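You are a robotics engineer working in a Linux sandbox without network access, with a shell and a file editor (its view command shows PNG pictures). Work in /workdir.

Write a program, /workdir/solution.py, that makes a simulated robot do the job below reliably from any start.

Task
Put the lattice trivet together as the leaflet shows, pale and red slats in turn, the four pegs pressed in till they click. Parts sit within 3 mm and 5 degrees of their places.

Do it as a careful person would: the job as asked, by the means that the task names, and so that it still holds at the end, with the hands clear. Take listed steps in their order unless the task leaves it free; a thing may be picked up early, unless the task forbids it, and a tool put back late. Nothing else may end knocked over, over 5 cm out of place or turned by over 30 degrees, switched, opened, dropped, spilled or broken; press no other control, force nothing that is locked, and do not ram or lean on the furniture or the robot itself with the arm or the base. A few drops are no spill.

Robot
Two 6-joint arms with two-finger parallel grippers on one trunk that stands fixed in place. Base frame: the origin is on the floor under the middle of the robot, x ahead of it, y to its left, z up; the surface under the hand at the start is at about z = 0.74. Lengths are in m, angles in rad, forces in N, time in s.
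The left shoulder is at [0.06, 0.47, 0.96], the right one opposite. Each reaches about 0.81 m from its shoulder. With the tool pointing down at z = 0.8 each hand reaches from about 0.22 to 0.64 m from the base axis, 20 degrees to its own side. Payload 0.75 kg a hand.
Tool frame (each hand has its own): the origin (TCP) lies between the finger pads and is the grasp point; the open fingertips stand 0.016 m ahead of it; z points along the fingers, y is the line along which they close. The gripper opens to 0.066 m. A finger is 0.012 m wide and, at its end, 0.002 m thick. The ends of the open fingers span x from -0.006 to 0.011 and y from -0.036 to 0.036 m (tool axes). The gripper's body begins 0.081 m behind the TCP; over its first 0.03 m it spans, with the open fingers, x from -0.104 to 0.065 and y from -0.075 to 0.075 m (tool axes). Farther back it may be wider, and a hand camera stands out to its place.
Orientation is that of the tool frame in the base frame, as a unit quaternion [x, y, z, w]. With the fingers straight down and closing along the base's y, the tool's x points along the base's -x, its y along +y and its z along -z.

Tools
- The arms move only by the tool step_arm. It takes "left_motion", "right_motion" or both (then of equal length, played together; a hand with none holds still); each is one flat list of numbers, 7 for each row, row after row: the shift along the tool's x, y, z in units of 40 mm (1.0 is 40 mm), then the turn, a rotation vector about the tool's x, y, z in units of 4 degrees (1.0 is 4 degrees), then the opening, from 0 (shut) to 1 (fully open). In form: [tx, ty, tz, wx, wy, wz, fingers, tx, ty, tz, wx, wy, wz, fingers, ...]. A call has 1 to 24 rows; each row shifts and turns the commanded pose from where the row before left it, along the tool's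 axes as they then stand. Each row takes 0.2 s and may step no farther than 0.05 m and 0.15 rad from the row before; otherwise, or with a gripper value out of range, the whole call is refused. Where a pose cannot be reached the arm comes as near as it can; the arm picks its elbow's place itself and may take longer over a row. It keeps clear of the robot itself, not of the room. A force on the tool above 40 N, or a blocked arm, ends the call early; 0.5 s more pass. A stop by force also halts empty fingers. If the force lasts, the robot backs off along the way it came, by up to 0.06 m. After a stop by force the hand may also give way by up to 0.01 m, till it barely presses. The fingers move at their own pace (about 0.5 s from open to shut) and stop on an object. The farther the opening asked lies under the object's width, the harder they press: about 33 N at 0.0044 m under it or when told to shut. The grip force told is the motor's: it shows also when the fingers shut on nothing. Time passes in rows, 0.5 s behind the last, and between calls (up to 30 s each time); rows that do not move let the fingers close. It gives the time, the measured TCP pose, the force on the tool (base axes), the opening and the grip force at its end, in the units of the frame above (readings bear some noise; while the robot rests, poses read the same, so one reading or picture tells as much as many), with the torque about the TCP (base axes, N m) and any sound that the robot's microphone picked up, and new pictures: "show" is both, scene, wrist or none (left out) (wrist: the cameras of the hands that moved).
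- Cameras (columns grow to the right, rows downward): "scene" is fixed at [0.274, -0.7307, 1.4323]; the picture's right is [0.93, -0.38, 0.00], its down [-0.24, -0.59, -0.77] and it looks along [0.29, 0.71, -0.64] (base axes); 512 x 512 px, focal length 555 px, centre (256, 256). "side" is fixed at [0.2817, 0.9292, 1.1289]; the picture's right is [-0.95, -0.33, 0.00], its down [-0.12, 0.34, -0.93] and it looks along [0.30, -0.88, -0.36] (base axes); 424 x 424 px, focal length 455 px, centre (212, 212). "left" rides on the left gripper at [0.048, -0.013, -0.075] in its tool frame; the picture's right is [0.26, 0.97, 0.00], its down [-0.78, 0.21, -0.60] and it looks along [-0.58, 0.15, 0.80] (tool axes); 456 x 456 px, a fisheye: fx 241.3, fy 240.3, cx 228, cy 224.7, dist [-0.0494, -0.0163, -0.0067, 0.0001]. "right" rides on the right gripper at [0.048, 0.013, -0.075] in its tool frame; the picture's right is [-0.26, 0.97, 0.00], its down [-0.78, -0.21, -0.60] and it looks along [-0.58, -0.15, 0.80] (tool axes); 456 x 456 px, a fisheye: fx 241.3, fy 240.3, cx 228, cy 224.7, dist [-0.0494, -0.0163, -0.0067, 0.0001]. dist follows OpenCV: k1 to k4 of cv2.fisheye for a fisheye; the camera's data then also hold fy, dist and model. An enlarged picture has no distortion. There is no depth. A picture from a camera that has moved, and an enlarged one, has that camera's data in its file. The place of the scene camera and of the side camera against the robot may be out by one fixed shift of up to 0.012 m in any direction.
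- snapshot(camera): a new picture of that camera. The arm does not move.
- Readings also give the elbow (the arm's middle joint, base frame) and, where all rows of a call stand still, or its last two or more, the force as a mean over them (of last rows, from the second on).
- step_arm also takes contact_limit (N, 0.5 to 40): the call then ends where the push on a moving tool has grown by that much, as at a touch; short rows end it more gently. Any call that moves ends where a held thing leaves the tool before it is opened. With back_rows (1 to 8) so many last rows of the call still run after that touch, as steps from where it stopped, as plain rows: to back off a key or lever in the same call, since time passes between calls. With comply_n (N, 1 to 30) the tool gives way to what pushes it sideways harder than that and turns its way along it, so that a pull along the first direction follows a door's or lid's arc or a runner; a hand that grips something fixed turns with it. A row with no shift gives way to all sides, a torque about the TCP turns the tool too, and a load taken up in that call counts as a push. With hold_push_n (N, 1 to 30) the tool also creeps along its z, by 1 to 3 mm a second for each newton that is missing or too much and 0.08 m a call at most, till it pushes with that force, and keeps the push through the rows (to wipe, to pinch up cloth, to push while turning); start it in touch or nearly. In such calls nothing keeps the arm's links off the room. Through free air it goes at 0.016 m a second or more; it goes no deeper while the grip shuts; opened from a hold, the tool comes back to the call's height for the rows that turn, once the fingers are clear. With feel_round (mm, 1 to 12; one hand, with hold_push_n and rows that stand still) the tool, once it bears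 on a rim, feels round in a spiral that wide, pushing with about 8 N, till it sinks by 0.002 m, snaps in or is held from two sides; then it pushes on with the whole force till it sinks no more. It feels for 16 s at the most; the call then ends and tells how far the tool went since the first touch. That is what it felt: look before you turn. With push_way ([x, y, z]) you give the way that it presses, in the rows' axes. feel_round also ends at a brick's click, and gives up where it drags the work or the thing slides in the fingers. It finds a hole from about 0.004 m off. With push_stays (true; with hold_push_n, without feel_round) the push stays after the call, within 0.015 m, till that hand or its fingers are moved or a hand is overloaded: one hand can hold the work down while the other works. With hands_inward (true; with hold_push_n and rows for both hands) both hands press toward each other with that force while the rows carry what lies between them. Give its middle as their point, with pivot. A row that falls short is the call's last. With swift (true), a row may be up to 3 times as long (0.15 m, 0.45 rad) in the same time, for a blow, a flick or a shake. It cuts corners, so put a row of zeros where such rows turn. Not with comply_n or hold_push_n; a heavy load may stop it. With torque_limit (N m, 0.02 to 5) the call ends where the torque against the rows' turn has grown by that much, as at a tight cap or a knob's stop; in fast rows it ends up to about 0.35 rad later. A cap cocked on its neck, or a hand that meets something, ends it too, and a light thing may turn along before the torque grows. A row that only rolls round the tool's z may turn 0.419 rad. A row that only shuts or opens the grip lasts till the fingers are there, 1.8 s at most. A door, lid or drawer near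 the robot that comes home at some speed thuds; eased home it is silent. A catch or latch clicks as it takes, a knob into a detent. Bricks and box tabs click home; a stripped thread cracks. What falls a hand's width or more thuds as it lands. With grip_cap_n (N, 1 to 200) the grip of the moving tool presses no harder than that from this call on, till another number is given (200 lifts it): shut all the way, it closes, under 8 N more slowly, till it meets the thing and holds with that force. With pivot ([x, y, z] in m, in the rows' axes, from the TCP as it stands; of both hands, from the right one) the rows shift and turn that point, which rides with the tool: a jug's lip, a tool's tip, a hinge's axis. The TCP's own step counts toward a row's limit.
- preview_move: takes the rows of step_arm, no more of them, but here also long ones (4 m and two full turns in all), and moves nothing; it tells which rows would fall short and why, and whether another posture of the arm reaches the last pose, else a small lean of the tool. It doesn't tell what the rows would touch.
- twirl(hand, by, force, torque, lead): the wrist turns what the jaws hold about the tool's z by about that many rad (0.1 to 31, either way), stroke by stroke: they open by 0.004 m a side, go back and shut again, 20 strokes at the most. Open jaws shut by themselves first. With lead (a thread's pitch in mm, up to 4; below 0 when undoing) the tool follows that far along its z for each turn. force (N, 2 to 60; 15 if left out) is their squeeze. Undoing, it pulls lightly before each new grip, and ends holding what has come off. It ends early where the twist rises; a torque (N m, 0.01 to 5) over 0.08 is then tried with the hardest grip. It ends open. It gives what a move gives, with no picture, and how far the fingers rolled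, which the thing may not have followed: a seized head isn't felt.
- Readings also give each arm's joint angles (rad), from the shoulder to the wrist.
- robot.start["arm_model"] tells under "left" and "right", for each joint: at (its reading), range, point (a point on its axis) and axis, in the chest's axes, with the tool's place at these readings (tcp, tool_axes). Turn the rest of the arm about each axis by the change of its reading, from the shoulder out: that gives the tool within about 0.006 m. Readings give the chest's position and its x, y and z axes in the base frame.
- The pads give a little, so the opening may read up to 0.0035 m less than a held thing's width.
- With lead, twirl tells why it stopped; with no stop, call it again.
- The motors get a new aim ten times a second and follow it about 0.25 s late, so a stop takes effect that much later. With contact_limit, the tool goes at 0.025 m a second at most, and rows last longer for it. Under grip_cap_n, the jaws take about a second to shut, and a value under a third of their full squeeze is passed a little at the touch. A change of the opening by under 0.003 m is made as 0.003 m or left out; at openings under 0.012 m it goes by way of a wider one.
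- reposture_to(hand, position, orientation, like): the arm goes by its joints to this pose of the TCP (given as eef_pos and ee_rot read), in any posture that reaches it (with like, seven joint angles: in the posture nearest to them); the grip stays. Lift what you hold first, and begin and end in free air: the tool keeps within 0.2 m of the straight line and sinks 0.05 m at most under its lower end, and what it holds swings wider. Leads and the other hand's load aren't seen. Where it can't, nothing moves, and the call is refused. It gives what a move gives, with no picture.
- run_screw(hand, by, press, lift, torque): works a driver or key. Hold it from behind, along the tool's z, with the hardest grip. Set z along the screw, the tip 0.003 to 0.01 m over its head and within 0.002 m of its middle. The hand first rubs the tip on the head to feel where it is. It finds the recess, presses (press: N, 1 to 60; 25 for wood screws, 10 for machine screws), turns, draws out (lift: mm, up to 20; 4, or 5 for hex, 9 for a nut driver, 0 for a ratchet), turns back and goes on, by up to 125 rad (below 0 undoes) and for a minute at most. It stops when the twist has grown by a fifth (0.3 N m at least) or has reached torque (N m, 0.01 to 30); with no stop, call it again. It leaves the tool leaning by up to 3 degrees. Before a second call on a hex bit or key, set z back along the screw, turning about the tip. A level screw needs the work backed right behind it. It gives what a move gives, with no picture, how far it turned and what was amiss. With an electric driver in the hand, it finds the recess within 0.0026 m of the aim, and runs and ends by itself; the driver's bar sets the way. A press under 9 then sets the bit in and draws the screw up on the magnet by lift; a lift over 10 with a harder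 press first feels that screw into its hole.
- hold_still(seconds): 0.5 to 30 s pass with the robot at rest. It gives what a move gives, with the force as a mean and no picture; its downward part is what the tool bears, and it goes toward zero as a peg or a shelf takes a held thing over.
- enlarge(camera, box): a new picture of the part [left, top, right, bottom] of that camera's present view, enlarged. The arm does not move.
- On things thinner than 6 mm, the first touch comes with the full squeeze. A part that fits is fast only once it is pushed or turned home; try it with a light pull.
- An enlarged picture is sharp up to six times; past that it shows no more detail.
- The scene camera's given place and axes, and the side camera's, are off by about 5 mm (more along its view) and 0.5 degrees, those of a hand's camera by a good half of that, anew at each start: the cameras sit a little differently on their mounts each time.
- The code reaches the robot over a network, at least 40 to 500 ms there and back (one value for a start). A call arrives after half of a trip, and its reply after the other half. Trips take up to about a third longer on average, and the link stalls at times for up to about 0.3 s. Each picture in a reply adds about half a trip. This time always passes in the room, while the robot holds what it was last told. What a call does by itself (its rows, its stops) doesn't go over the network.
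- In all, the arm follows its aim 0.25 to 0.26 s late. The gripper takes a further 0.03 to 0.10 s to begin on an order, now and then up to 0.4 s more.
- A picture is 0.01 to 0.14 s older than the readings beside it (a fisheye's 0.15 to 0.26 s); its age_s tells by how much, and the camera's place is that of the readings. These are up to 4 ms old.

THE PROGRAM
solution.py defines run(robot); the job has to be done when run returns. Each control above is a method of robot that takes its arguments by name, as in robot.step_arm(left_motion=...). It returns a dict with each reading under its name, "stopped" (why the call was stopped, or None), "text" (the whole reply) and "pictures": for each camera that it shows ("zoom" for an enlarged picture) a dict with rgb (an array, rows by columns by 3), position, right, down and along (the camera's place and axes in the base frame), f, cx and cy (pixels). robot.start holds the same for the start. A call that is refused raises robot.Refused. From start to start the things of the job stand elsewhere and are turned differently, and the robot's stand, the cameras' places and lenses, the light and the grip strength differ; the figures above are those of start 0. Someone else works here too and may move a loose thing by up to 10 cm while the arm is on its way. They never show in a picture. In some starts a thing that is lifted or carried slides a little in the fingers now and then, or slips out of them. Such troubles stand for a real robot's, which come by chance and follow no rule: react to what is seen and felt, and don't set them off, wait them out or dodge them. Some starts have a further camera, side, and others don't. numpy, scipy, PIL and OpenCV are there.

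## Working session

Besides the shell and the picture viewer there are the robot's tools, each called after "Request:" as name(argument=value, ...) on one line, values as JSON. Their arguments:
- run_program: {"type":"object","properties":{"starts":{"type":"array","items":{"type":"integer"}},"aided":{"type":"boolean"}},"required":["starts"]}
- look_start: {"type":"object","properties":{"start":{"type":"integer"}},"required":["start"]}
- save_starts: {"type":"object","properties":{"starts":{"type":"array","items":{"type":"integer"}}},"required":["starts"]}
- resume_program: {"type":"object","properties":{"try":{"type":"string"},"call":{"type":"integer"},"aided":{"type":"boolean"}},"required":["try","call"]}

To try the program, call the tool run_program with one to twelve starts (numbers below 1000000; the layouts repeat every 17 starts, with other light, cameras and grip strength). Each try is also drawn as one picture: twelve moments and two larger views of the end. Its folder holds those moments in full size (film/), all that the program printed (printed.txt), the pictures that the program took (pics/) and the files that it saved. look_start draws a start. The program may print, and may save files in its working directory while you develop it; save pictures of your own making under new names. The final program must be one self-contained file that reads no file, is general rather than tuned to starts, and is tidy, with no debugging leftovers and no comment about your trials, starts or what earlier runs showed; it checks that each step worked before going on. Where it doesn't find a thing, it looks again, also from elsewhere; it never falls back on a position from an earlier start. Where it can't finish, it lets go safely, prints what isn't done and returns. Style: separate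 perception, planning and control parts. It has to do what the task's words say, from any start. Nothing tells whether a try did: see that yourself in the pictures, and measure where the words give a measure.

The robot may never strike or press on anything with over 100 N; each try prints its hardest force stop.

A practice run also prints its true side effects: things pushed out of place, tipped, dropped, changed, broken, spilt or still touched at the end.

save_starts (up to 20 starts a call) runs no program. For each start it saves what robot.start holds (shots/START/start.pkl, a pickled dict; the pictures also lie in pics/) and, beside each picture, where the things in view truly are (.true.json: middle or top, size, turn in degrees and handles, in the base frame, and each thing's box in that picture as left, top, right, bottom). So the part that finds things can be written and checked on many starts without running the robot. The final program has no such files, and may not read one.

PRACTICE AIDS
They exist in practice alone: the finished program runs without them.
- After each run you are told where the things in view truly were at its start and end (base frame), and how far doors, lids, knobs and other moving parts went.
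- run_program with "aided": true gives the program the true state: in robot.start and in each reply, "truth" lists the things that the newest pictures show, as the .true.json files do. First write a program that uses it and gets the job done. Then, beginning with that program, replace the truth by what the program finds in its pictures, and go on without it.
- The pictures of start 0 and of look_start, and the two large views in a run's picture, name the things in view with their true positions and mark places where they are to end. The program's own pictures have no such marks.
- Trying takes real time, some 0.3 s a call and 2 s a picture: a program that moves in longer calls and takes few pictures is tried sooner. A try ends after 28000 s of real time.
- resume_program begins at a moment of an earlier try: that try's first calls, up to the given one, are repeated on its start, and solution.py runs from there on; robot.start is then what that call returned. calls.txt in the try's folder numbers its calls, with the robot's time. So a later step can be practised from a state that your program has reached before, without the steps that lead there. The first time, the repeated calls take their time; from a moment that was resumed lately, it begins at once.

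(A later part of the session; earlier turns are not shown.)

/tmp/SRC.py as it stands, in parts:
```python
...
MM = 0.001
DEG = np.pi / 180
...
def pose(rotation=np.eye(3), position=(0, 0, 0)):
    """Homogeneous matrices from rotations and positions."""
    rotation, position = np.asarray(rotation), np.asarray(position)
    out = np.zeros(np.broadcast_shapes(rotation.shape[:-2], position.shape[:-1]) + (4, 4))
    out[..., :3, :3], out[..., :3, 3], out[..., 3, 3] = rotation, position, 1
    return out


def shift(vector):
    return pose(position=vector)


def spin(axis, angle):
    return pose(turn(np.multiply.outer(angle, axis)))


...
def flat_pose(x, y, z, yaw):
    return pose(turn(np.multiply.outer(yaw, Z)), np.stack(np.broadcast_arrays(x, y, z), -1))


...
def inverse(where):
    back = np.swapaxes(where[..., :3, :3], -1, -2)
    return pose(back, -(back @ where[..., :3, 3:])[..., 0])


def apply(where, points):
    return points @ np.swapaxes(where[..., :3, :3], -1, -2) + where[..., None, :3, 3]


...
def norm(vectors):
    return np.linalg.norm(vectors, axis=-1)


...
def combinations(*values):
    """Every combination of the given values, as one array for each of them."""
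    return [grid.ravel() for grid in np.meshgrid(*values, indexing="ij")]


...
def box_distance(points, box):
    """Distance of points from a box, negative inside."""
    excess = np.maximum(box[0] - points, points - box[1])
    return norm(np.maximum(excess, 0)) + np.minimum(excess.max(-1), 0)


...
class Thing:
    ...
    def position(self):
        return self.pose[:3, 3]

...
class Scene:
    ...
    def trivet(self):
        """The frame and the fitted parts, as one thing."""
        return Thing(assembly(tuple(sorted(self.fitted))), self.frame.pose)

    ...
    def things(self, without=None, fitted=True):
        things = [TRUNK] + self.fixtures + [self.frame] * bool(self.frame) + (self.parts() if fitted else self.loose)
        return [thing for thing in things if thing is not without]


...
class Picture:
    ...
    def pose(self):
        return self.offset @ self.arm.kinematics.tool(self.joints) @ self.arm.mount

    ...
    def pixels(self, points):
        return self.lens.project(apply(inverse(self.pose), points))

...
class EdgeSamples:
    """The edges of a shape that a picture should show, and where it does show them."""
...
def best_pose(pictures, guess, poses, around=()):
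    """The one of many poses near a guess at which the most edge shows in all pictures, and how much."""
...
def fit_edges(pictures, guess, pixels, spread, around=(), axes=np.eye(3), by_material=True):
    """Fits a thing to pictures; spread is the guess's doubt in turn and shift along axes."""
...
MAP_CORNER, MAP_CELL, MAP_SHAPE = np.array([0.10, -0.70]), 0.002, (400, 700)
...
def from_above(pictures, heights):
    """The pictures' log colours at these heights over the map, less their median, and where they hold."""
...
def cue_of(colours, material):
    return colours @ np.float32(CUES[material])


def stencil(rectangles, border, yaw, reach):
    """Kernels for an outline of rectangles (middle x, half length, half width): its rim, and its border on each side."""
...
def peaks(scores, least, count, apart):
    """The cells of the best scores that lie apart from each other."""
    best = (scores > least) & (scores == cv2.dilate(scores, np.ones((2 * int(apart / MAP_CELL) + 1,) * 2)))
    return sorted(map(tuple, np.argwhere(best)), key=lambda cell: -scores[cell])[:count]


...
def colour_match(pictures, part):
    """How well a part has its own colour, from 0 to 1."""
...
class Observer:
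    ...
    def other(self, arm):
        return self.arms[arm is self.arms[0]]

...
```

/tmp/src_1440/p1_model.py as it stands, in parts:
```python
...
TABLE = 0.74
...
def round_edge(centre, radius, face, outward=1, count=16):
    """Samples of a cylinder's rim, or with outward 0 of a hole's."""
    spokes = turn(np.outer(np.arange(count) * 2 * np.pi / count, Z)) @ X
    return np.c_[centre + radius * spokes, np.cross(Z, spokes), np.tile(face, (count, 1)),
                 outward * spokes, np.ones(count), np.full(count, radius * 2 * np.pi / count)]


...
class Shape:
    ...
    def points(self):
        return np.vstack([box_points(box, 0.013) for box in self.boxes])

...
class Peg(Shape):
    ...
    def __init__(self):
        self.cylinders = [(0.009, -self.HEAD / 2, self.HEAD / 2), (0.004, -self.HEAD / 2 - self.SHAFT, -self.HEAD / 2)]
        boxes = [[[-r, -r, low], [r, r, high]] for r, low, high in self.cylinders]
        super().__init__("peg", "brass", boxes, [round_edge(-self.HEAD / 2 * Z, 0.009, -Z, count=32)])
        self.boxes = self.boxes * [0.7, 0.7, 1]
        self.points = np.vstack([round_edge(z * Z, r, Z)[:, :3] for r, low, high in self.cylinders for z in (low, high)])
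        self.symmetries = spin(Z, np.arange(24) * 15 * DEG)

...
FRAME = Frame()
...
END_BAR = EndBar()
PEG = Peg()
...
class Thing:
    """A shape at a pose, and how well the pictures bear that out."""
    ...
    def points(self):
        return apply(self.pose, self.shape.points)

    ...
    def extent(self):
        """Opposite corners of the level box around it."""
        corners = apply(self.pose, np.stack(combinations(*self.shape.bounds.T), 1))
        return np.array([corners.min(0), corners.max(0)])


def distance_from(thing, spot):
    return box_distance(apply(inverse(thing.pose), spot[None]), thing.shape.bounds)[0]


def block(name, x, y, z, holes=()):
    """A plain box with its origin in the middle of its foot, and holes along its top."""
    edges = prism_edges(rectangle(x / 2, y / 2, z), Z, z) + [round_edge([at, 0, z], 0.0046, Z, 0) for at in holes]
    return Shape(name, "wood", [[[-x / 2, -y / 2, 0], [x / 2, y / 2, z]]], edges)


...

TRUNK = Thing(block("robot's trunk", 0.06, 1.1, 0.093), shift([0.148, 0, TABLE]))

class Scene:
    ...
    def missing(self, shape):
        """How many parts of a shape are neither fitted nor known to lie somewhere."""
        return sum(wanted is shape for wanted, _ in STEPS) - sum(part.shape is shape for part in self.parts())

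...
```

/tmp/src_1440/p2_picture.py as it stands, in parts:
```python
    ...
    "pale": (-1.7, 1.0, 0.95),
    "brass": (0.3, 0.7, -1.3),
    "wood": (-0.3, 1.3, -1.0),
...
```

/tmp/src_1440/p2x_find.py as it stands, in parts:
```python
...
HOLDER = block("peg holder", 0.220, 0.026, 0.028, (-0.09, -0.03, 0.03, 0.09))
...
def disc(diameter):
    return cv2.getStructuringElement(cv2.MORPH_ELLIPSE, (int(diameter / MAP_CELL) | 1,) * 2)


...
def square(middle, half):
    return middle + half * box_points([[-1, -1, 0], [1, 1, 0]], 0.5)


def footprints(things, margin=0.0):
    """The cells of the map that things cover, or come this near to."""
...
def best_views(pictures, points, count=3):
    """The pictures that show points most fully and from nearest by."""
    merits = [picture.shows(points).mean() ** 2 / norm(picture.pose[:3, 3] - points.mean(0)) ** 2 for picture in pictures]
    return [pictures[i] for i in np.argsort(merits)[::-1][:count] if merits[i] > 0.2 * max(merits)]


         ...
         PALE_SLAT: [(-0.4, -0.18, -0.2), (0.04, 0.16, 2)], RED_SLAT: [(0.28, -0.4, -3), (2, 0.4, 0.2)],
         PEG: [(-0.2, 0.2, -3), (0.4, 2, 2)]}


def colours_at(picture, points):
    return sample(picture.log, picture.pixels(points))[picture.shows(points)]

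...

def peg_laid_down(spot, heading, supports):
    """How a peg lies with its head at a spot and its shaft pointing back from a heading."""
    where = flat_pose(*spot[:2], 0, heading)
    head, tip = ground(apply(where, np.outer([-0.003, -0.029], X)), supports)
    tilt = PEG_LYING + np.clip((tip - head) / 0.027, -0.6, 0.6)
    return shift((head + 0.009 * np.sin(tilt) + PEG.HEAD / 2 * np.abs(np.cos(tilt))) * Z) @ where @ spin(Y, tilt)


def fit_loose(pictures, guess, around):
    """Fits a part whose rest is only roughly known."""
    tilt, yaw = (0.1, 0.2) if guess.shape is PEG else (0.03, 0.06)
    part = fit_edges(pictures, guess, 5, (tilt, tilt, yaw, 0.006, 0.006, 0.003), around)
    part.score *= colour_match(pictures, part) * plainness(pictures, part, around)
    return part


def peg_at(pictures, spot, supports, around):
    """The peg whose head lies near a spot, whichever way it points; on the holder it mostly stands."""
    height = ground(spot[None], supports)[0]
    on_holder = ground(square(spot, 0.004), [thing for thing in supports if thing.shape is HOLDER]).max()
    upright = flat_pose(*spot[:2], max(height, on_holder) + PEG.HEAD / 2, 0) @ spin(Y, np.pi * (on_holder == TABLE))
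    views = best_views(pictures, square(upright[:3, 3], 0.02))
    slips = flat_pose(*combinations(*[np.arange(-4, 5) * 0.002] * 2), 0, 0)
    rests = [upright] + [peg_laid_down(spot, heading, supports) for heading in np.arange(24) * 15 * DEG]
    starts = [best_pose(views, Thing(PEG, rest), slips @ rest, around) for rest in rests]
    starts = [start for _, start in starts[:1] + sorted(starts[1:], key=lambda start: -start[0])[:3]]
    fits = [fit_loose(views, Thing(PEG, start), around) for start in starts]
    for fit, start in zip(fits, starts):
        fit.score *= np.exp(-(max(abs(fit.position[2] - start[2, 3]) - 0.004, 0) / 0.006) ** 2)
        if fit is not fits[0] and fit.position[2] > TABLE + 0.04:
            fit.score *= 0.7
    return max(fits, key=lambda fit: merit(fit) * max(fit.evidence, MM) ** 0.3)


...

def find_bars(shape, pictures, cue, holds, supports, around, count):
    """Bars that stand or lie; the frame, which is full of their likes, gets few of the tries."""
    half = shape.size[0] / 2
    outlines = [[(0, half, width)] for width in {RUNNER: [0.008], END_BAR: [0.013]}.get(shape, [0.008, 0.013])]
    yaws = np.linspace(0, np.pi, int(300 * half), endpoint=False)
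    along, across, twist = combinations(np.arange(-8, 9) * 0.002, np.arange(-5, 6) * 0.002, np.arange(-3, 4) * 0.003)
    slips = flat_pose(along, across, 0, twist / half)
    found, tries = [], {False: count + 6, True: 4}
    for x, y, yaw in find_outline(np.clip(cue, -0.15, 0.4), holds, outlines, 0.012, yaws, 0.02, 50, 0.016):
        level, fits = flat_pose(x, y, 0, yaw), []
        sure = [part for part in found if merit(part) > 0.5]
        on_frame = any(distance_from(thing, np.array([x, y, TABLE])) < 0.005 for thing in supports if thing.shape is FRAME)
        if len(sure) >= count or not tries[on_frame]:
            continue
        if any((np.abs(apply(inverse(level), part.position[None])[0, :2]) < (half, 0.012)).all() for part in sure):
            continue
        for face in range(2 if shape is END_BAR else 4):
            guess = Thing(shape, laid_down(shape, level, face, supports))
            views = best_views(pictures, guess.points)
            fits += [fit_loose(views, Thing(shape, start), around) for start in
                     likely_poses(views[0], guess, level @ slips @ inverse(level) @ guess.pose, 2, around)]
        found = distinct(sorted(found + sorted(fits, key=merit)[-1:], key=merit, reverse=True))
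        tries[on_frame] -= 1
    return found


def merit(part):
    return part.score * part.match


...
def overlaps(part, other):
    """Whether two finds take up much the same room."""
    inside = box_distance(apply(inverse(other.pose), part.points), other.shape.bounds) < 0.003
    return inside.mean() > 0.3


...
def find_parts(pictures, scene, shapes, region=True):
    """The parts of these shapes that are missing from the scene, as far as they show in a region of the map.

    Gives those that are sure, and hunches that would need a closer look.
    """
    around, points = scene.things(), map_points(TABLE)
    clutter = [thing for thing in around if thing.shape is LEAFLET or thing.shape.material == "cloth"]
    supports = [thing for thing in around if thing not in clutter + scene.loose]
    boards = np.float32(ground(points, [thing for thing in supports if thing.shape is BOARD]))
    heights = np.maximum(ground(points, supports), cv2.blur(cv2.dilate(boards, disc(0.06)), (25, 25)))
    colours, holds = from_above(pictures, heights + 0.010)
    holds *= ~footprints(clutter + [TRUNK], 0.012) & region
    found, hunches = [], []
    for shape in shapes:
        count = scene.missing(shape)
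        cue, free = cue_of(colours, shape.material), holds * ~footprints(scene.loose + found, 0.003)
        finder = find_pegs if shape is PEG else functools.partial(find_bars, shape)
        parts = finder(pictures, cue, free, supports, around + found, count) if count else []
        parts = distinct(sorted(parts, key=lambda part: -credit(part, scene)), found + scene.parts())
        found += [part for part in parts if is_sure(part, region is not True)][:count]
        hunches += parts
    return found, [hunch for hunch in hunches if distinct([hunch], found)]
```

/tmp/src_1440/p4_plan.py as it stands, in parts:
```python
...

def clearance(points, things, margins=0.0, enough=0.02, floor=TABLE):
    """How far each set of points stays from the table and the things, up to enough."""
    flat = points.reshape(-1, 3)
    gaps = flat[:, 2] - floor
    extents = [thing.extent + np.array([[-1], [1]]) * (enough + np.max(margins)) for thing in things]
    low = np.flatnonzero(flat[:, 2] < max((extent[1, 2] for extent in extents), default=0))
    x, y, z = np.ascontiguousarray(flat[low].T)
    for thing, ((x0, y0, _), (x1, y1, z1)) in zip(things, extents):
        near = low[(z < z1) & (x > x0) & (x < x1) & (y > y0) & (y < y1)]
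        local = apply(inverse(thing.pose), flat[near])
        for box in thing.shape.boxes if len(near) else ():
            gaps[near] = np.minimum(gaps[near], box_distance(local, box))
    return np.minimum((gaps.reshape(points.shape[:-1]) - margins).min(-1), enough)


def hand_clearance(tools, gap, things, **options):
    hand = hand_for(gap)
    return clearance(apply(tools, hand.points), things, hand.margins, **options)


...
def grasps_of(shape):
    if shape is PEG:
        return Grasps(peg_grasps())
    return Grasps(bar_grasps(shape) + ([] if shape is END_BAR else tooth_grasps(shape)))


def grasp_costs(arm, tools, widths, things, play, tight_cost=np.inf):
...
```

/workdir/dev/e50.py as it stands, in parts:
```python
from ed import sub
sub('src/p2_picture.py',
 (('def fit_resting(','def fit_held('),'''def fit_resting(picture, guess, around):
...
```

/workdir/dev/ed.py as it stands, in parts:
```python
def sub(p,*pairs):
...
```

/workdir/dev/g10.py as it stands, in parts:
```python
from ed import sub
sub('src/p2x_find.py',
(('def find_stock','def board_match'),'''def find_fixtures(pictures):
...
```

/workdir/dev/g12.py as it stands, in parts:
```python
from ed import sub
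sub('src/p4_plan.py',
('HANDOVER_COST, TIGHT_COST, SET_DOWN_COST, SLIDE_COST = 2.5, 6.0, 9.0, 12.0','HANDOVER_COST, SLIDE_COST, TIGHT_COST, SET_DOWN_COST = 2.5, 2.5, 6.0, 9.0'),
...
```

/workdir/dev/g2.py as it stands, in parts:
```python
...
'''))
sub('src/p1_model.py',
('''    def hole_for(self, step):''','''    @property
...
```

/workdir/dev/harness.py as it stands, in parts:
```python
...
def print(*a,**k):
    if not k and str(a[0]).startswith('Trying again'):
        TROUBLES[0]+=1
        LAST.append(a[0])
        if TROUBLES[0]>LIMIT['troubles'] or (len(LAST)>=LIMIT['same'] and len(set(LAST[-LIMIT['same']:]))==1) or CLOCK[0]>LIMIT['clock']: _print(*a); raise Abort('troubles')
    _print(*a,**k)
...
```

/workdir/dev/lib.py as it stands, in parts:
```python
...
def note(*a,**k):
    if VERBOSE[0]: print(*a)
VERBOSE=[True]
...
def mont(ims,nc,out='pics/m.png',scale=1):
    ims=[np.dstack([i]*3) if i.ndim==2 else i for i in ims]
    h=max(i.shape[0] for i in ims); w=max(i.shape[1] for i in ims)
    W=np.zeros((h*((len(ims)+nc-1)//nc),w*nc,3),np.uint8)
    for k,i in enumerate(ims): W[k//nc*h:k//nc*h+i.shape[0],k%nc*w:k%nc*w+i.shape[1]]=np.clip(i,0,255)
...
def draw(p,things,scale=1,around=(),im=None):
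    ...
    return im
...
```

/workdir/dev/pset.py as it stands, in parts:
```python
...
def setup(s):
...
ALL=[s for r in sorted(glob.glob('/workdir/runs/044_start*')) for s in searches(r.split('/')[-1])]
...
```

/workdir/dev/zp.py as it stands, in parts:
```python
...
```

```bash
cd /workdir/dev; cat > e60.py <<'EOF'
from ed import sub
sub('src/p1_model.py',
("""        self.points = np.vstack([round_edge(z * Z, r, Z)[:, :3] for r, low, high in self.cylinders for z in (low, high)])
""","""        self.points = np.vstack([round_edge(z * Z, radius, Z, count=12)[:, :3]
                                 for radius, low, high in self.cylinders for z in np.linspace(low, high, 3)])
"""),
('''TRUNK = Thing(block(''','''def clearance(points, things, margins=0.0, enough=0.02, floor=TABLE):
    """How far each set of points stays from the table and the things, up to enough."""
    flat = points.reshape(-1, 3)
    gaps = flat[:, 2] - floor
    extents = [thing.extent + np.array([[-1], [1]]) * (enough + np.max(margins)) for thing in things]
    low = np.flatnonzero(flat[:, 2] < max((extent[1, 2] for extent in extents), default=0))
    x, y, z = np.ascontiguousarray(flat[low].T)
    for thing, ((x0, y0, _), (x1, y1, z1)) in zip(things, extents):
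        near = low[(z < z1) & (x > x0) & (x < x1) & (y > y0) & (y < y1)]
        local = apply(inverse(thing.pose), flat[near])
        for box in thing.shape.boxes if len(near) else ():
            gaps[near] = np.minimum(gaps[near], box_distance(local, box))
    return np.minimum((gaps.reshape(points.shape[:-1]) - margins).min(-1), enough)


TRUNK = Thing(block('''))
sub('src/p4_plan.py',(('def clearance(points','def hand_clearance'),''))
sub('src/p2x_find.py',
(('def peg_laid_down','def fit_loose'),''),
("""    tilt, yaw = (0.1, 0.2) if guess.shape is PEG else (0.03, 0.06)
    part = fit_edges(pictures, guess, 5, (tilt, tilt, yaw, 0.006, 0.006, 0.003), around)
""","""    tilt, yaw = (0.15, 0.2) if guess.shape is PEG else (0.03, 0.06)
    part = fit_edges(pictures, guess, 5, (tilt, tilt, yaw, 0.006, 0.006, 0.003), around)
"""),
(('def peg_at','def find_bars'),'''def rest_match(peg, things):
    """How well things would bear a peg as it lies, from 0 to 1. It may stand on either end, or in a hole."""
    head, shaft = clearance(peg.points.reshape(2, -1, 3), things)
    if peg.pose[2, 2] > 0.9:
        solid = [thing for thing in things if thing.shape not in (HOLDER, END_BAR, FRAME)]
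        miss = max(shaft, -head, -clearance(peg.points[None], solid)[0])
    else:
        miss = max(abs(head), -shaft, shaft * (peg.pose[2, 2] > -0.9))
    return np.exp(-(max(miss - 0.004, 0) / 0.005) ** 2)


def peg_at(pictures, spot, around):
    """The peg whose head lies near a spot, whichever way it points."""
    around = [thing for thing in around if distance_from(thing, spot) < 0.06]
    views = best_views(pictures, square(spot, 0.02))
    slips = flat_pose(*combinations(*[np.arange(-3, 4) * 0.002] * 2, np.arange(-1, 2) * 0.003), 0)
    starts = [best_pose(views, Thing(PEG, way), slips @ way, around) for way in shift(spot) @ PEG_WAYS]
    leaning = sorted(starts[2:], key=lambda start: -start[0])[:12]
    leaning.sort(key=lambda start: -start[0] * (1 + 0.3 * rest_match(Thing(PEG, start[1]), around)))
    fits = [fit_loose(views, Thing(PEG, start), around) for _, start in starts[:2] + leaning[:4]]
    for fit in fits:
        fit.score *= rest_match(fit, around)
    return max(fits, key=lambda fit: merit(fit) * max(fit.evidence, MM) ** 0.3)


def find_pegs(pictures, holds, around, count):
    """Pegs at any height, where the pictures agree on a brass patch as large as a head."""
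    patch, *sides = stencil([(0, 0.008, 0.008)], 0.006, 0, 8)
    scores = np.array([cv2.filter2D(np.clip(cue_of(from_above(pictures, height)[0], "brass"), 0, 0.8), -1,
                                    patch - np.mean(sides, 0)) for height in PEG_HEIGHTS])
    cells = peaks(scores.max(0) * holds, 0.12, count + 7, 0.012)
    spots = [np.r_[MAP_CORNER + np.array(cell) * MAP_CELL, PEG_HEIGHTS[np.argmax(scores[:, cell[0], cell[1]])]]
             for cell in cells]
    known = [thing.position for thing in around if thing.shape is PEG]
    spots = [spot for spot in spots if all(norm(spot - head) > 0.016 for head in known)]
    note('spots', [((s * 1000).round(), round(float(scores.max(0)[c]), 2)) for s, c in zip(spots, cells)])
    return [peg_at(pictures, spot, around) for spot in spots[:count + 3]]


'''),
('''         PEG: [(-0.2, 0.2, -3), (0.4, 2, 2)]}
''','''         PEG: [(-0.2, 0.2, -3), (0.4, 2, 2)]}
PEG_HEIGHTS = TABLE + np.arange(9, 60, 5) * MM
PEG_WAYS = np.vstack([spin(Z, np.arange(count) * 2 * np.pi / count) @ spin(Y, tilt * DEG) for tilt, count in
                      ((0, 1), (180, 1), (25, 8), (52, 16), (79, 24), (105, 20), (130, 14), (155, 8))])
'''),
('''        finder = find_pegs if shape is PEG else functools.partial(find_bars, shape)
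        parts = finder(pictures, cue, free, supports, around + found, count) if count else []
''','''        if shape is PEG:
            parts = find_pegs(pictures, free, around + found, count)
        else:
            parts = find_bars(shape, pictures, cue_of(colours, shape.material), free, supports, around + found, count)
'''),
('''    for shape in shapes:
        count = scene.missing(shape)
        cue, free = cue_of(colours, shape.material), holds * ~footprints(scene.loose + found, 0.003)
''','''    for shape in filter(scene.missing, shapes):
        count, free = scene.missing(shape), holds * ~footprints(scene.loose + found, 0.003)
'''),
('''    inside = box_distance(apply(inverse(other.pose), part.points), other.shape.bounds) < 0.003
''','''    margin = -0.002 if part.shape is PEG and other.shape is not PEG else 0.003
    inside = box_distance(apply(inverse(other.pose), part.points), other.shape.bounds) < margin
'''))
EOF
python3 e60.py; cat > t60.py <<'EOF'
from pset import *
VERBOSE[0]=False
ids=[int(a) for a in sys.argv[2:]] or range(int(sys.argv[1]),len(ALL),2)
for i in ids:
    s=ALL[i]
    if 113<=i<=127: continue
    job,sc,pics,region=setup(s); t=time.time()
    found,h=find_parts(pics,sc,[PEG],region)
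    f=lambda L:[(*(p.position*1000).round().astype(int).tolist(),int(np.arccos(p.pose[2,2])/DEG),round(float(p.score),2),round(float(p.match),2),round(p.evidence*1000)) for p in L]
    print(i,s['run'][9:],s['old'][:30],'=>',str(f(found)).replace(' ',''),'|',str(f([x for x in h if merit(x)>0.15][:2])).replace(' ',''),f'{time.time()-t:.0f}s',flush=True)
EOF
export OMP_NUM_THREADS=1 OPENBLAS_NUM_THREADS=1; python3 t60.py 0 0 6 7 11 17 18 20 26 27 29 48 > /tmp/a.txt & python3 t60.py 0 52 60 79 80 85 95 98 106 135 136 147 155 > /tmp/b.txt; wait; cat /tmp/a.txt /tmp/b.txt
```

```text
0 17 [[402.,430.,750.],78,0.82,0.77 => [(402,430,750,78,0.83,0.77,101)] | [] 4s
6 17 [] => [(418,261,781,0,0.78,0.8,69)] | [] 2s
7 17 [[454.,384.,760.],81,0.66,0.67 => [(418,261,781,0,0.84,0.87,82)] | [(487,394,745,124,0.42,0.42,6)] 4s
11 17 [] => [(418,261,781,0,0.79,0.83,70)] | [] 2s
17 20 [] => [(266,94,797,10,0.71,0.79,52)] | [] 5s
18 20 [[244.,74.,752.],123,0.54,0.65 => [(265,93,796,9,0.7,0.76,49)] | [(224,-29,793,3,0.62,0.76,24)] 4s
20 20 [] => [(266,94,797,9,0.82,0.84,55)] | [] 5s
26 20 [[705.,-619.,751.],83,0.49,0.5 => [] | [] 5s
27 20 [[533.,10.,745.],177,0.6,0.59] => [(531,24,766,169,0.5,0.65,26)] | [(514,-53,804,4,0.41,0.51,30)] 4s
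29 20 [[498.,-104.,777.],110,0.6,0.6 => [(514,-67,755,129,0.66,0.67,27)] | [(501,27,780,135,0.57,0.56,36)] 5s
48 24 [] => [(492,-176,796,10,0.75,0.83,51)] | [] 4s
52 24 [[739.,300.,751.],77,0.65,0.74 => [(739,300,752,78,0.59,0.75,71),(643,310,743,177,0.45,0.62,10)] | [] 5s
60 24 [[653.,310.,745.],175,0.67,0.5 => [] | [] 4s
79 29 [] => [(365,27,752,166,0.61,0.56,21)] | [] 5s
80 29 [] => [] | [] 5s
85 29 [] => [] | [] 5s
95 30 [[535.,431.,751.],76,0.85,0.79 => [(535,431,751,78,0.86,0.81,94)] | [(456,417,777,96,0.31,0.49,10)] 4s
98 30 [[337.,32.,756.],115,0.53,0.54 => [] | [(328,20,751,152,0.34,0.48,26)] 5s
106 30 [] => [] | [(339,28,756,117,0.42,0.53,23)] 5s
135 32 [] => [(418,261,772,0,0.67,0.72,54)] | [(434,206,744,123,0.49,0.59,40)] 4s
136 32 [[481.,393.,755.],178,0.72,0.7 => [(419,261,772,0,0.75,0.82,73)] | [] 3s
147 32 [[409.,261.,748.],82,0.53,0.54 => [(405,260,772,1,0.71,0.78,58)] | [] 3s
155 33 [[681.,433.,748.],179,0.87,0.8 => [(681,433,748,179,0.88,0.88,115)] | [] 4s
```

```bash
cd /workdir/dev; python3 zp.py 044_start29 364,25,763 =50 215r 216r 316r 317r 044_start30 333,22,762 206r 207r 287r 288r 044_start20 531,24,780 284r 285r 224,-29,790 172r 173r
```

```text
(no output)
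```

View /workdir/pics/m.png

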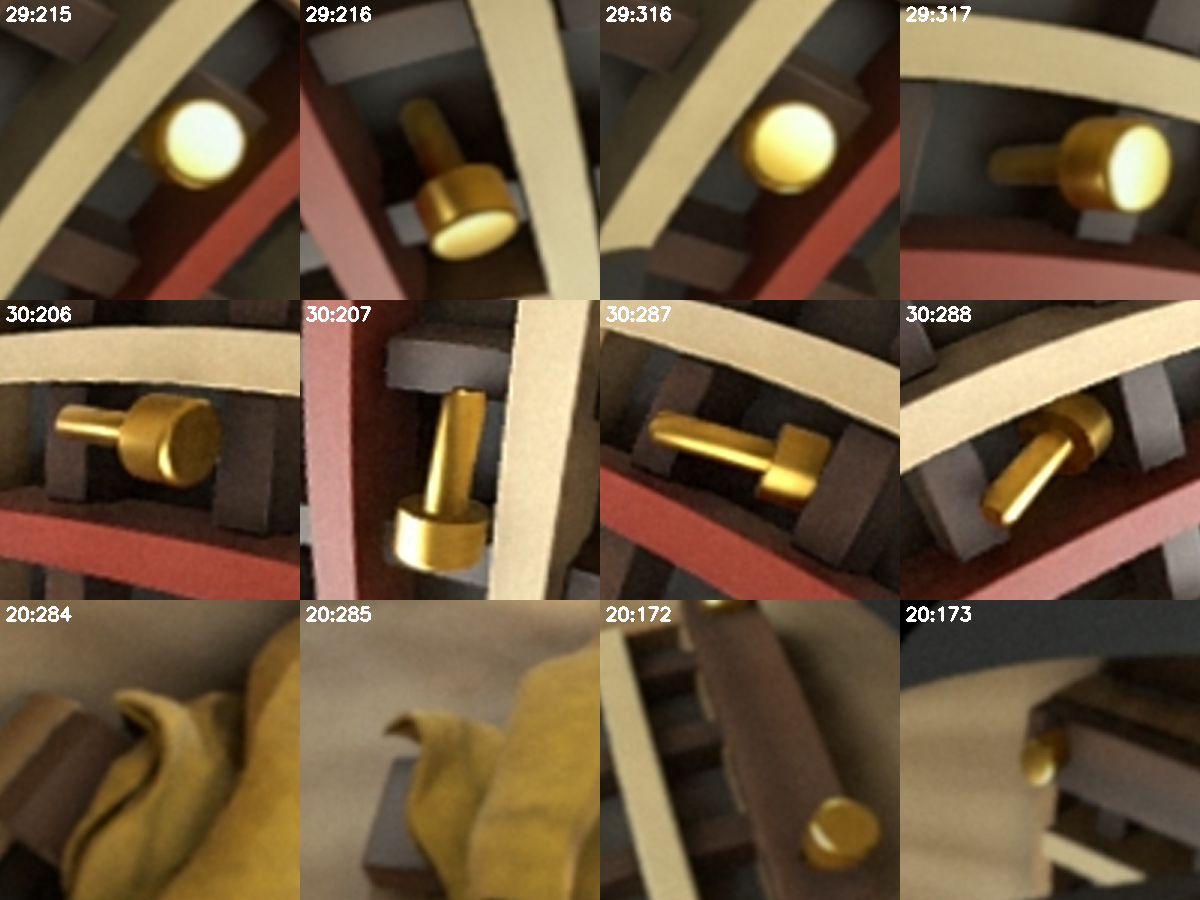

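```bash
cd /workdir/dev; cat > t61.py <<'EOF'
from pset import *
ims=[]
for i in map(int,sys.argv[1:]):
    s=ALL[i]; job,sc,pics,region=setup(s)
    _fl=fit_loose; log=[]
    import pset,lib
    G=peg_at.__globals__
    def spy(p,g,a):
        r=_fl(p,g,a); log.append((g,r,r.score,colour_match(p,r),rest_match(r,a))); return r
    G['fit_loose']=spy
    found,h=find_parts(pics,sc,[PEG],region); G['fit_loose']=_fl
    for g,r,sc0,cm,rm in log[:6]: print(i,(g.position*1000).round(),int(np.arccos(g.pose[2,2])/DEG),'->',(r.position*1000).round(),int(np.arccos(r.pose[2,2])/DEG),f'score {sc0:.2f} col {cm:.2f} rest {rm:.2f} match {r.match:.2f} ev {r.evidence*1000:.0f}')
    b=max(log[:6],key=lambda e:e[1].evidence)[1]
    for p in pics:
        im=draw(p,[b],3,sc.things()); im=draw(p,[sc.trivet],3,im=None) if 0 else im
        e=EdgeSamples(p,sc.trivet.shape,sc.trivet.pose,())
        for u,v in e.pixels*3: im[int(v)-1:int(v)+1,int(u)-1:int(u)+1]=(255,255,255)
        u,v=(np.clip(p.pixels(b.position[None])[0],50,406)*3).astype(int); ims.append(im[v-150:v+150,u-150:u+150])
mont(ims,4)
EOF
python3 t61.py 80 85 98 106 | cut -c1-250
```

```text
spots [(array([344.,  30., 799.]), 0.49), (array([386.,  22., 779.]), 0.38), (array([380.,  -6., 789.]), 0.33), (array([406., -16., 764.]), 0.29), (array([380., -38., 794.]), 0.25), (array([352.,  -8., 789.]), 0.25), (array([322.,   6., 769.]), 0.22)
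80 [350.  30. 796.] 0 -> [349.  30. 793.] 10 score 0.01 col 0.02 rest 1.00 match 0.34 ev -3
80 [350.  30. 796.] 180 -> [352.  31. 793.] 167 score 0.22 col 1.00 rest 0.02 match 0.27 ev -13
80 [338.  28. 799.] 130 -> [337.  28. 799.] 125 score 0.27 col 1.00 rest 0.00 match 0.31 ev -3
80 [346.  24. 802.] 130 -> [345.  23. 799.] 131 score 0.19 col 0.86 rest 0.00 match 0.35 ev -1
80 [350.  26. 799.] 130 -> [354.  26. 800.] 117 score 0.00 col 0.00 rest 0.00 match 0.24 ev -30
80 [340.  30. 802.] 79 -> [337.  30. 804.] 82 score 0.00 col 0.00 rest 0.00 match 0.34 ev -7
spots [(array([352.,  30., 799.]), 0.54), (array([384., -42., 799.]), 0.44), (array([346.,  56., 799.]), 0.43), (array([384.,  -2., 794.]), 0.32), (array([360.,  -8., 789.]), 0.31), (array([398.,  62., 764.]), 0.24), (array([326.,  24., 759.]), 0.23)
85 [358.  30. 796.] 0 -> [360.  30. 795.] 14 score 0.35 col 1.00 rest 1.00 match 0.34 ev -3
85 [358.  30. 799.] 180 -> [362.  30. 797.] 173 score 0.34 col 1.00 rest 0.00 match 0.44 ev 17
85 [358.  26. 802.] 130 -> [362.  25. 801.] 121 score 0.00 col 0.00 rest 0.00 match 0.31 ev -15
85 [350.  28. 799.] 130 -> [349.  28. 800.] 131 score 0.39 col 1.00 rest 0.00 match 0.45 ev 20
85 [358.  30. 802.] 130 -> [356.  29. 802.] 144 score 0.20 col 1.00 rest 0.00 match 0.32 ev -8
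85 [356.  30. 802.] 154 -> [357.  29. 801.] 153 score 0.18 col 1.00 rest 0.00 match 0.33 ev -10
spots [(array([346.,  44., 794.]), 0.44), (array([334.,  18., 749.]), 0.34), (array([296.,  -2., 799.]), 0.29), (array([312., -12., 769.]), 0.28), (array([278.,  16., 764.]), 0.23), (array([306.,  52., 779.]), 0.22), (array([372., -22., 799.]), 0.18)
98 [342.  42. 794.] 0 -> [343.  43. 794.] 8 score 0.00 col 0.01 rest 1.00 match 0.44 ev 13
98 [346.  46. 791.] 180 -> [344.  43. 791.] 172 score 0.32 col 1.00 rest 0.11 match 0.42 ev 7
98 [344.  44. 791.] 154 -> [344.  43. 789.] 151 score 0.31 col 1.00 rest 0.00 match 0.35 ev 5
98 [344.  44. 791.] 154 -> [343.  43. 790.] 154 score 0.48 col 1.00 rest 0.00 match 0.46 ev 19
98 [346.  44. 791.] 154 -> [343.  43. 792.] 155 score 0.34 col 1.00 rest 0.30 match 0.39 ev 4
98 [344.  42. 791.] 130 -> [345.  43. 791.] 132 score 0.34 col 1.00 rest 0.00 match 0.35 ev -4
spots [(array([368., -22., 799.]), 0.39), (array([296.,   0., 799.]), 0.32), (array([312., -12., 769.]), 0.31), (array([338.,  30., 764.]), 0.31), (array([312.,  28., 799.]), 0.31), (array([358., -48., 794.]), 0.27), (array([280.,  20., 769.]), 0.25)
106 [364. -20. 802.] 0 -> [364. -24. 798.] 9 score 0.00 col 0.00 rest 1.00 match 0.33 ev -0
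106 [370. -20. 796.] 180 -> [368. -20. 798.] 169 score 0.00 col 0.00 rest 0.00 match 0.33 ev 4
106 [366. -18. 802.] 79 -> [366. -15. 802.] 77 score 0.00 col 0.00 rest 0.00 match 0.31 ev -6
106 [362. -18. 802.] 79 -> [363. -19. 803.] 79 score 0.00 col 0.00 rest 0.00 match 0.33 ev -3
106 [372. -18. 796.] 105 -> [369. -17. 801.] 106 score 0.00 col 0.00 rest 0.00 match 0.32 ev -0
106 [370. -16. 799.] 105 -> [370. -13. 800.] 116 score 0.00 col 0.00 rest 0.00 match 0.30 ev -9
```

View /workdir/pics/m.png

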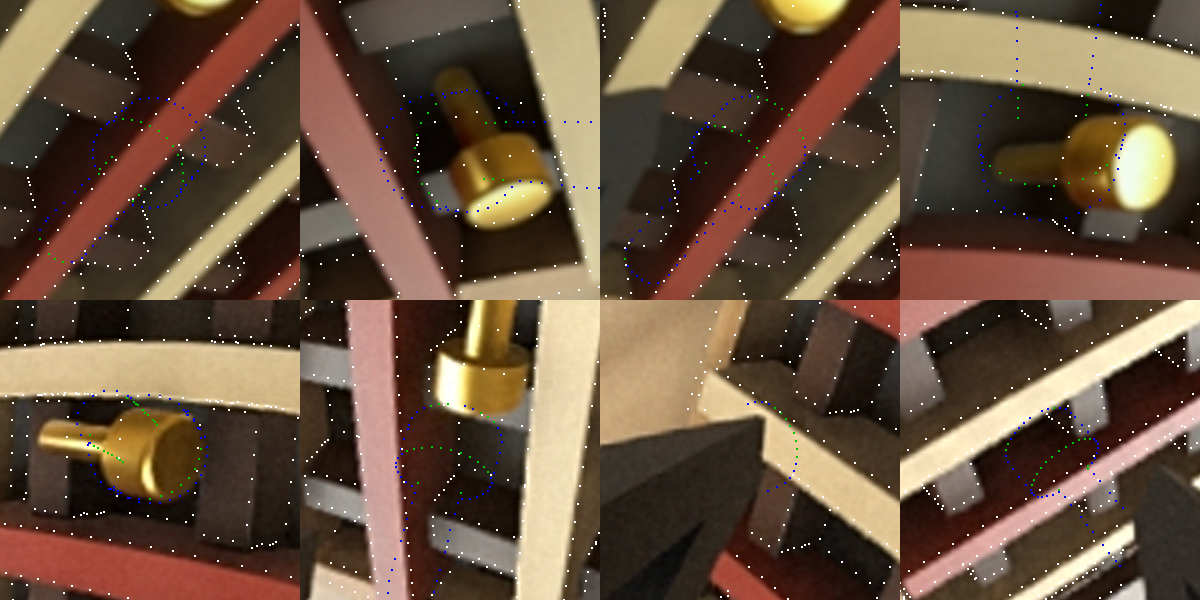

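```bash
cd /workdir/dev; cat > t62.py <<'EOF'
from pset import *
ims=[]
for i in (80,106,1,52):
    s=ALL[i]; job,sc,pics,region=setup(s)
    for p in pics:
        c=p.cues['brass']-cue_of(p.arm.table_colour,'brass')
        u,v=np.clip(p.pixels(s['spot'][None])[0],90,366).astype(int); w=np.s_[v-90:v+90,u-90:u+90]
        L=p.log-p.arm.table_colour; c2=np.minimum(L[...,0],L[...,1])-L[...,2]
        ims+=[p.rgb[w],np.clip(c[w]*200+50,0,255),np.clip(c2[w]*200+50,0,255)]
mont(ims,6)
EOF
python3 t62.py
```

```text
(no output)
```

View /workdir/pics/m.png

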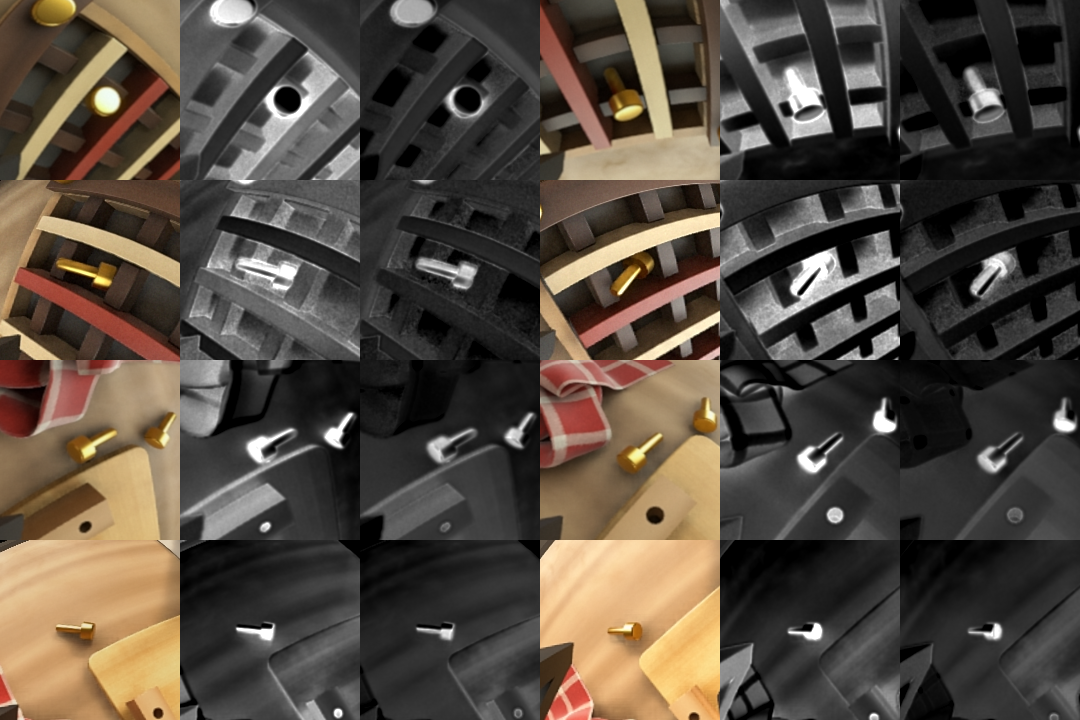

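```bash
cd /workdir/dev; cat > e61.py <<'EOF'
from ed import sub
sub('src/p2_picture.py',('"brass": (0.3, 0.7, -1.3)','"brass": (0.2, 0.9, -1.15)'))
sub('src/p2x_find.py',
(('def find_pegs','def find_bars'),'''def brass_patches(pictures, height):
    """How well all pictures agree on a brass patch as large as a peg's head, at a height over each cell of the map."""
    patch, *sides = stencil([(0, 0.008, 0.008)], 0.006, 0, 8)
    total, count = 0, 0
    for picture in pictures:
        colours, holds = from_above([picture], height)
        cue = cv2.morphologyEx(np.clip(cue_of(colours, "brass"), 0, 0.7), cv2.MORPH_CLOSE, disc(0.014))
        holds = cv2.erode(holds, disc(0.012))
        total = total + holds * np.sqrt(np.maximum(cv2.filter2D(cue, -1, patch - np.mean(sides, 0)), 0))
        count = count + holds
    return (total / (count + 0.2)) ** 2


def find_pegs(pictures, holds, around, count):
    """Pegs at any height and slant."""
    scores = np.array([brass_patches(pictures, height) for height in PEG_HEIGHTS]) * holds
    heads = [np.r_[MAP_CORNER + np.multiply(cell, MAP_CELL), PEG_HEIGHTS[np.argmax(scores[:, cell[0], cell[1]])]]
             for cell in peaks(scores.max(0), 0.08, count + 7, 0.012)]
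    heads = [head for head in heads if all(norm(head - peg.position) > 0.016 for peg in around if peg.shape is PEG)]
    note('spots', [(*(s * 1000).astype(int).tolist(), round(float(scores.max(0)[tuple(np.round((s[:2] - MAP_CORNER) / MAP_CELL).astype(int))]), 2)) for s in heads])
    return [peg_at(pictures, head, around) for head in heads[:count + 3]]


'''))
EOF
python3 e61.py; python3 t61.py 80 85 98 106 | cut -c1-250
```

```text
spots [(370, 28, 769, 0.22), (412, 72, 749, 0.1)]
80 [374.  28. 772.] 0 -> [373.  27. 772.] 10 score 0.03 col 0.07 rest 1.00 match 0.57 ev 20
80 [374.  28. 772.] 180 -> [373.  27. 772.] 175 score 0.02 col 0.07 rest 1.00 match 0.37 ev 4
80 [374.  30. 769.] 154 -> [373.  27. 772.] 161 score 0.00 col 0.00 rest 1.00 match 0.42 ev 19
80 [374.  30. 769.] 105 -> [375.  27. 772.] 113 score 0.00 col 0.00 rest 0.98 match 0.39 ev 5
80 [376.  26. 766.] 154 -> [375.  27. 769.] 151 score 0.12 col 0.37 rest 0.52 match 0.48 ev 26
80 [372.  30. 772.] 154 -> [372.  28. 773.] 157 score 0.26 col 1.00 rest 1.00 match 0.43 ev 21
spots [(368, 26, 764, 0.21), (386, -41, 799, 0.1), (416, -15, 754, 0.09), (412, 34, 749, 0.09), (348, 60, 794, 0.08)]
85 [374.  26. 767.] 0 -> [373.  27. 772.] 16 score 0.00 col 0.00 rest 1.00 match 0.59 ev 25
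85 [372.  26. 767.] 180 -> [373.  26. 770.] 172 score 0.00 col 0.00 rest 1.00 match 0.47 ev 27
85 [374.  30. 764.] 105 -> [376.  29. 763.] 98 score 0.25 col 1.00 rest 0.87 match 0.51 ev 16
85 [374.  30. 767.] 154 -> [373.  28. 770.] 163 score 0.00 col 0.00 rest 1.00 match 0.35 ev 4
85 [374.  28. 767.] 154 -> [373.  27. 770.] 159 score 0.00 col 0.00 rest 1.00 match 0.48 ev 26
85 [368.  20. 764.] 130 -> [370.  20. 764.] 137 score 0.25 col 1.00 rest 1.00 match 0.44 ev 24
spots [(338, 34, 774, 0.3), (274, 46, 799, 0.1), (314, -11, 769, 0.1), (280, 18, 769, 0.09)]
98 [338.  34. 774.] 0 -> [337.  35. 774.] 9 score 0.45 col 1.00 rest 1.00 match 0.49 ev 15
98 [334.  34. 774.] 180 -> [337.  35. 772.] 174 score 0.43 col 1.00 rest 1.00 match 0.43 ev 15
98 [338.  36. 774.] 79 -> [339.  35. 774.] 80 score 0.52 col 1.00 rest 1.00 match 0.68 ev 65
98 [338.  34. 774.] 154 -> [338.  35. 773.] 150 score 0.35 col 1.00 rest 0.88 match 0.44 ev 25
98 [336.  34. 774.] 105 -> [339.  35. 774.] 81 score 0.53 col 1.00 rest 1.00 match 0.70 ev 66
98 [340.  38. 771.] 130 -> [339.  39. 768.] 120 score 0.49 col 1.00 rest 1.00 match 0.49 ev 20
spots [(338, 28, 759, 0.3), (260, 34, 764, 0.17), (350, -49, 794, 0.09), (312, -13, 769, 0.09), (282, 22, 774, 0.09)]
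106 [338.  28. 756.] 0 -> [339.  29. 753.] 1 score 0.41 col 1.00 rest 0.00 match 0.44 ev 4
106 [338.  30. 756.] 180 -> [340.  31. 755.] 165 score 0.38 col 1.00 rest 0.99 match 0.39 ev -1
106 [338.  28. 756.] 130 -> [339.  28. 755.] 121 score 0.56 col 1.00 rest 1.00 match 0.66 ev 55
106 [340.  30. 756.] 105 -> [339.  28. 755.] 119 score 0.55 col 1.00 rest 1.00 match 0.62 ev 49
106 [340.  30. 756.] 130 -> [339.  32. 753.] 126 score 0.21 col 1.00 rest 1.00 match 0.45 ev 7
106 [338.  28. 756.] 154 -> [338.  30. 754.] 147 score 0.28 col 1.00 rest 0.63 match 0.41 ev 4
```

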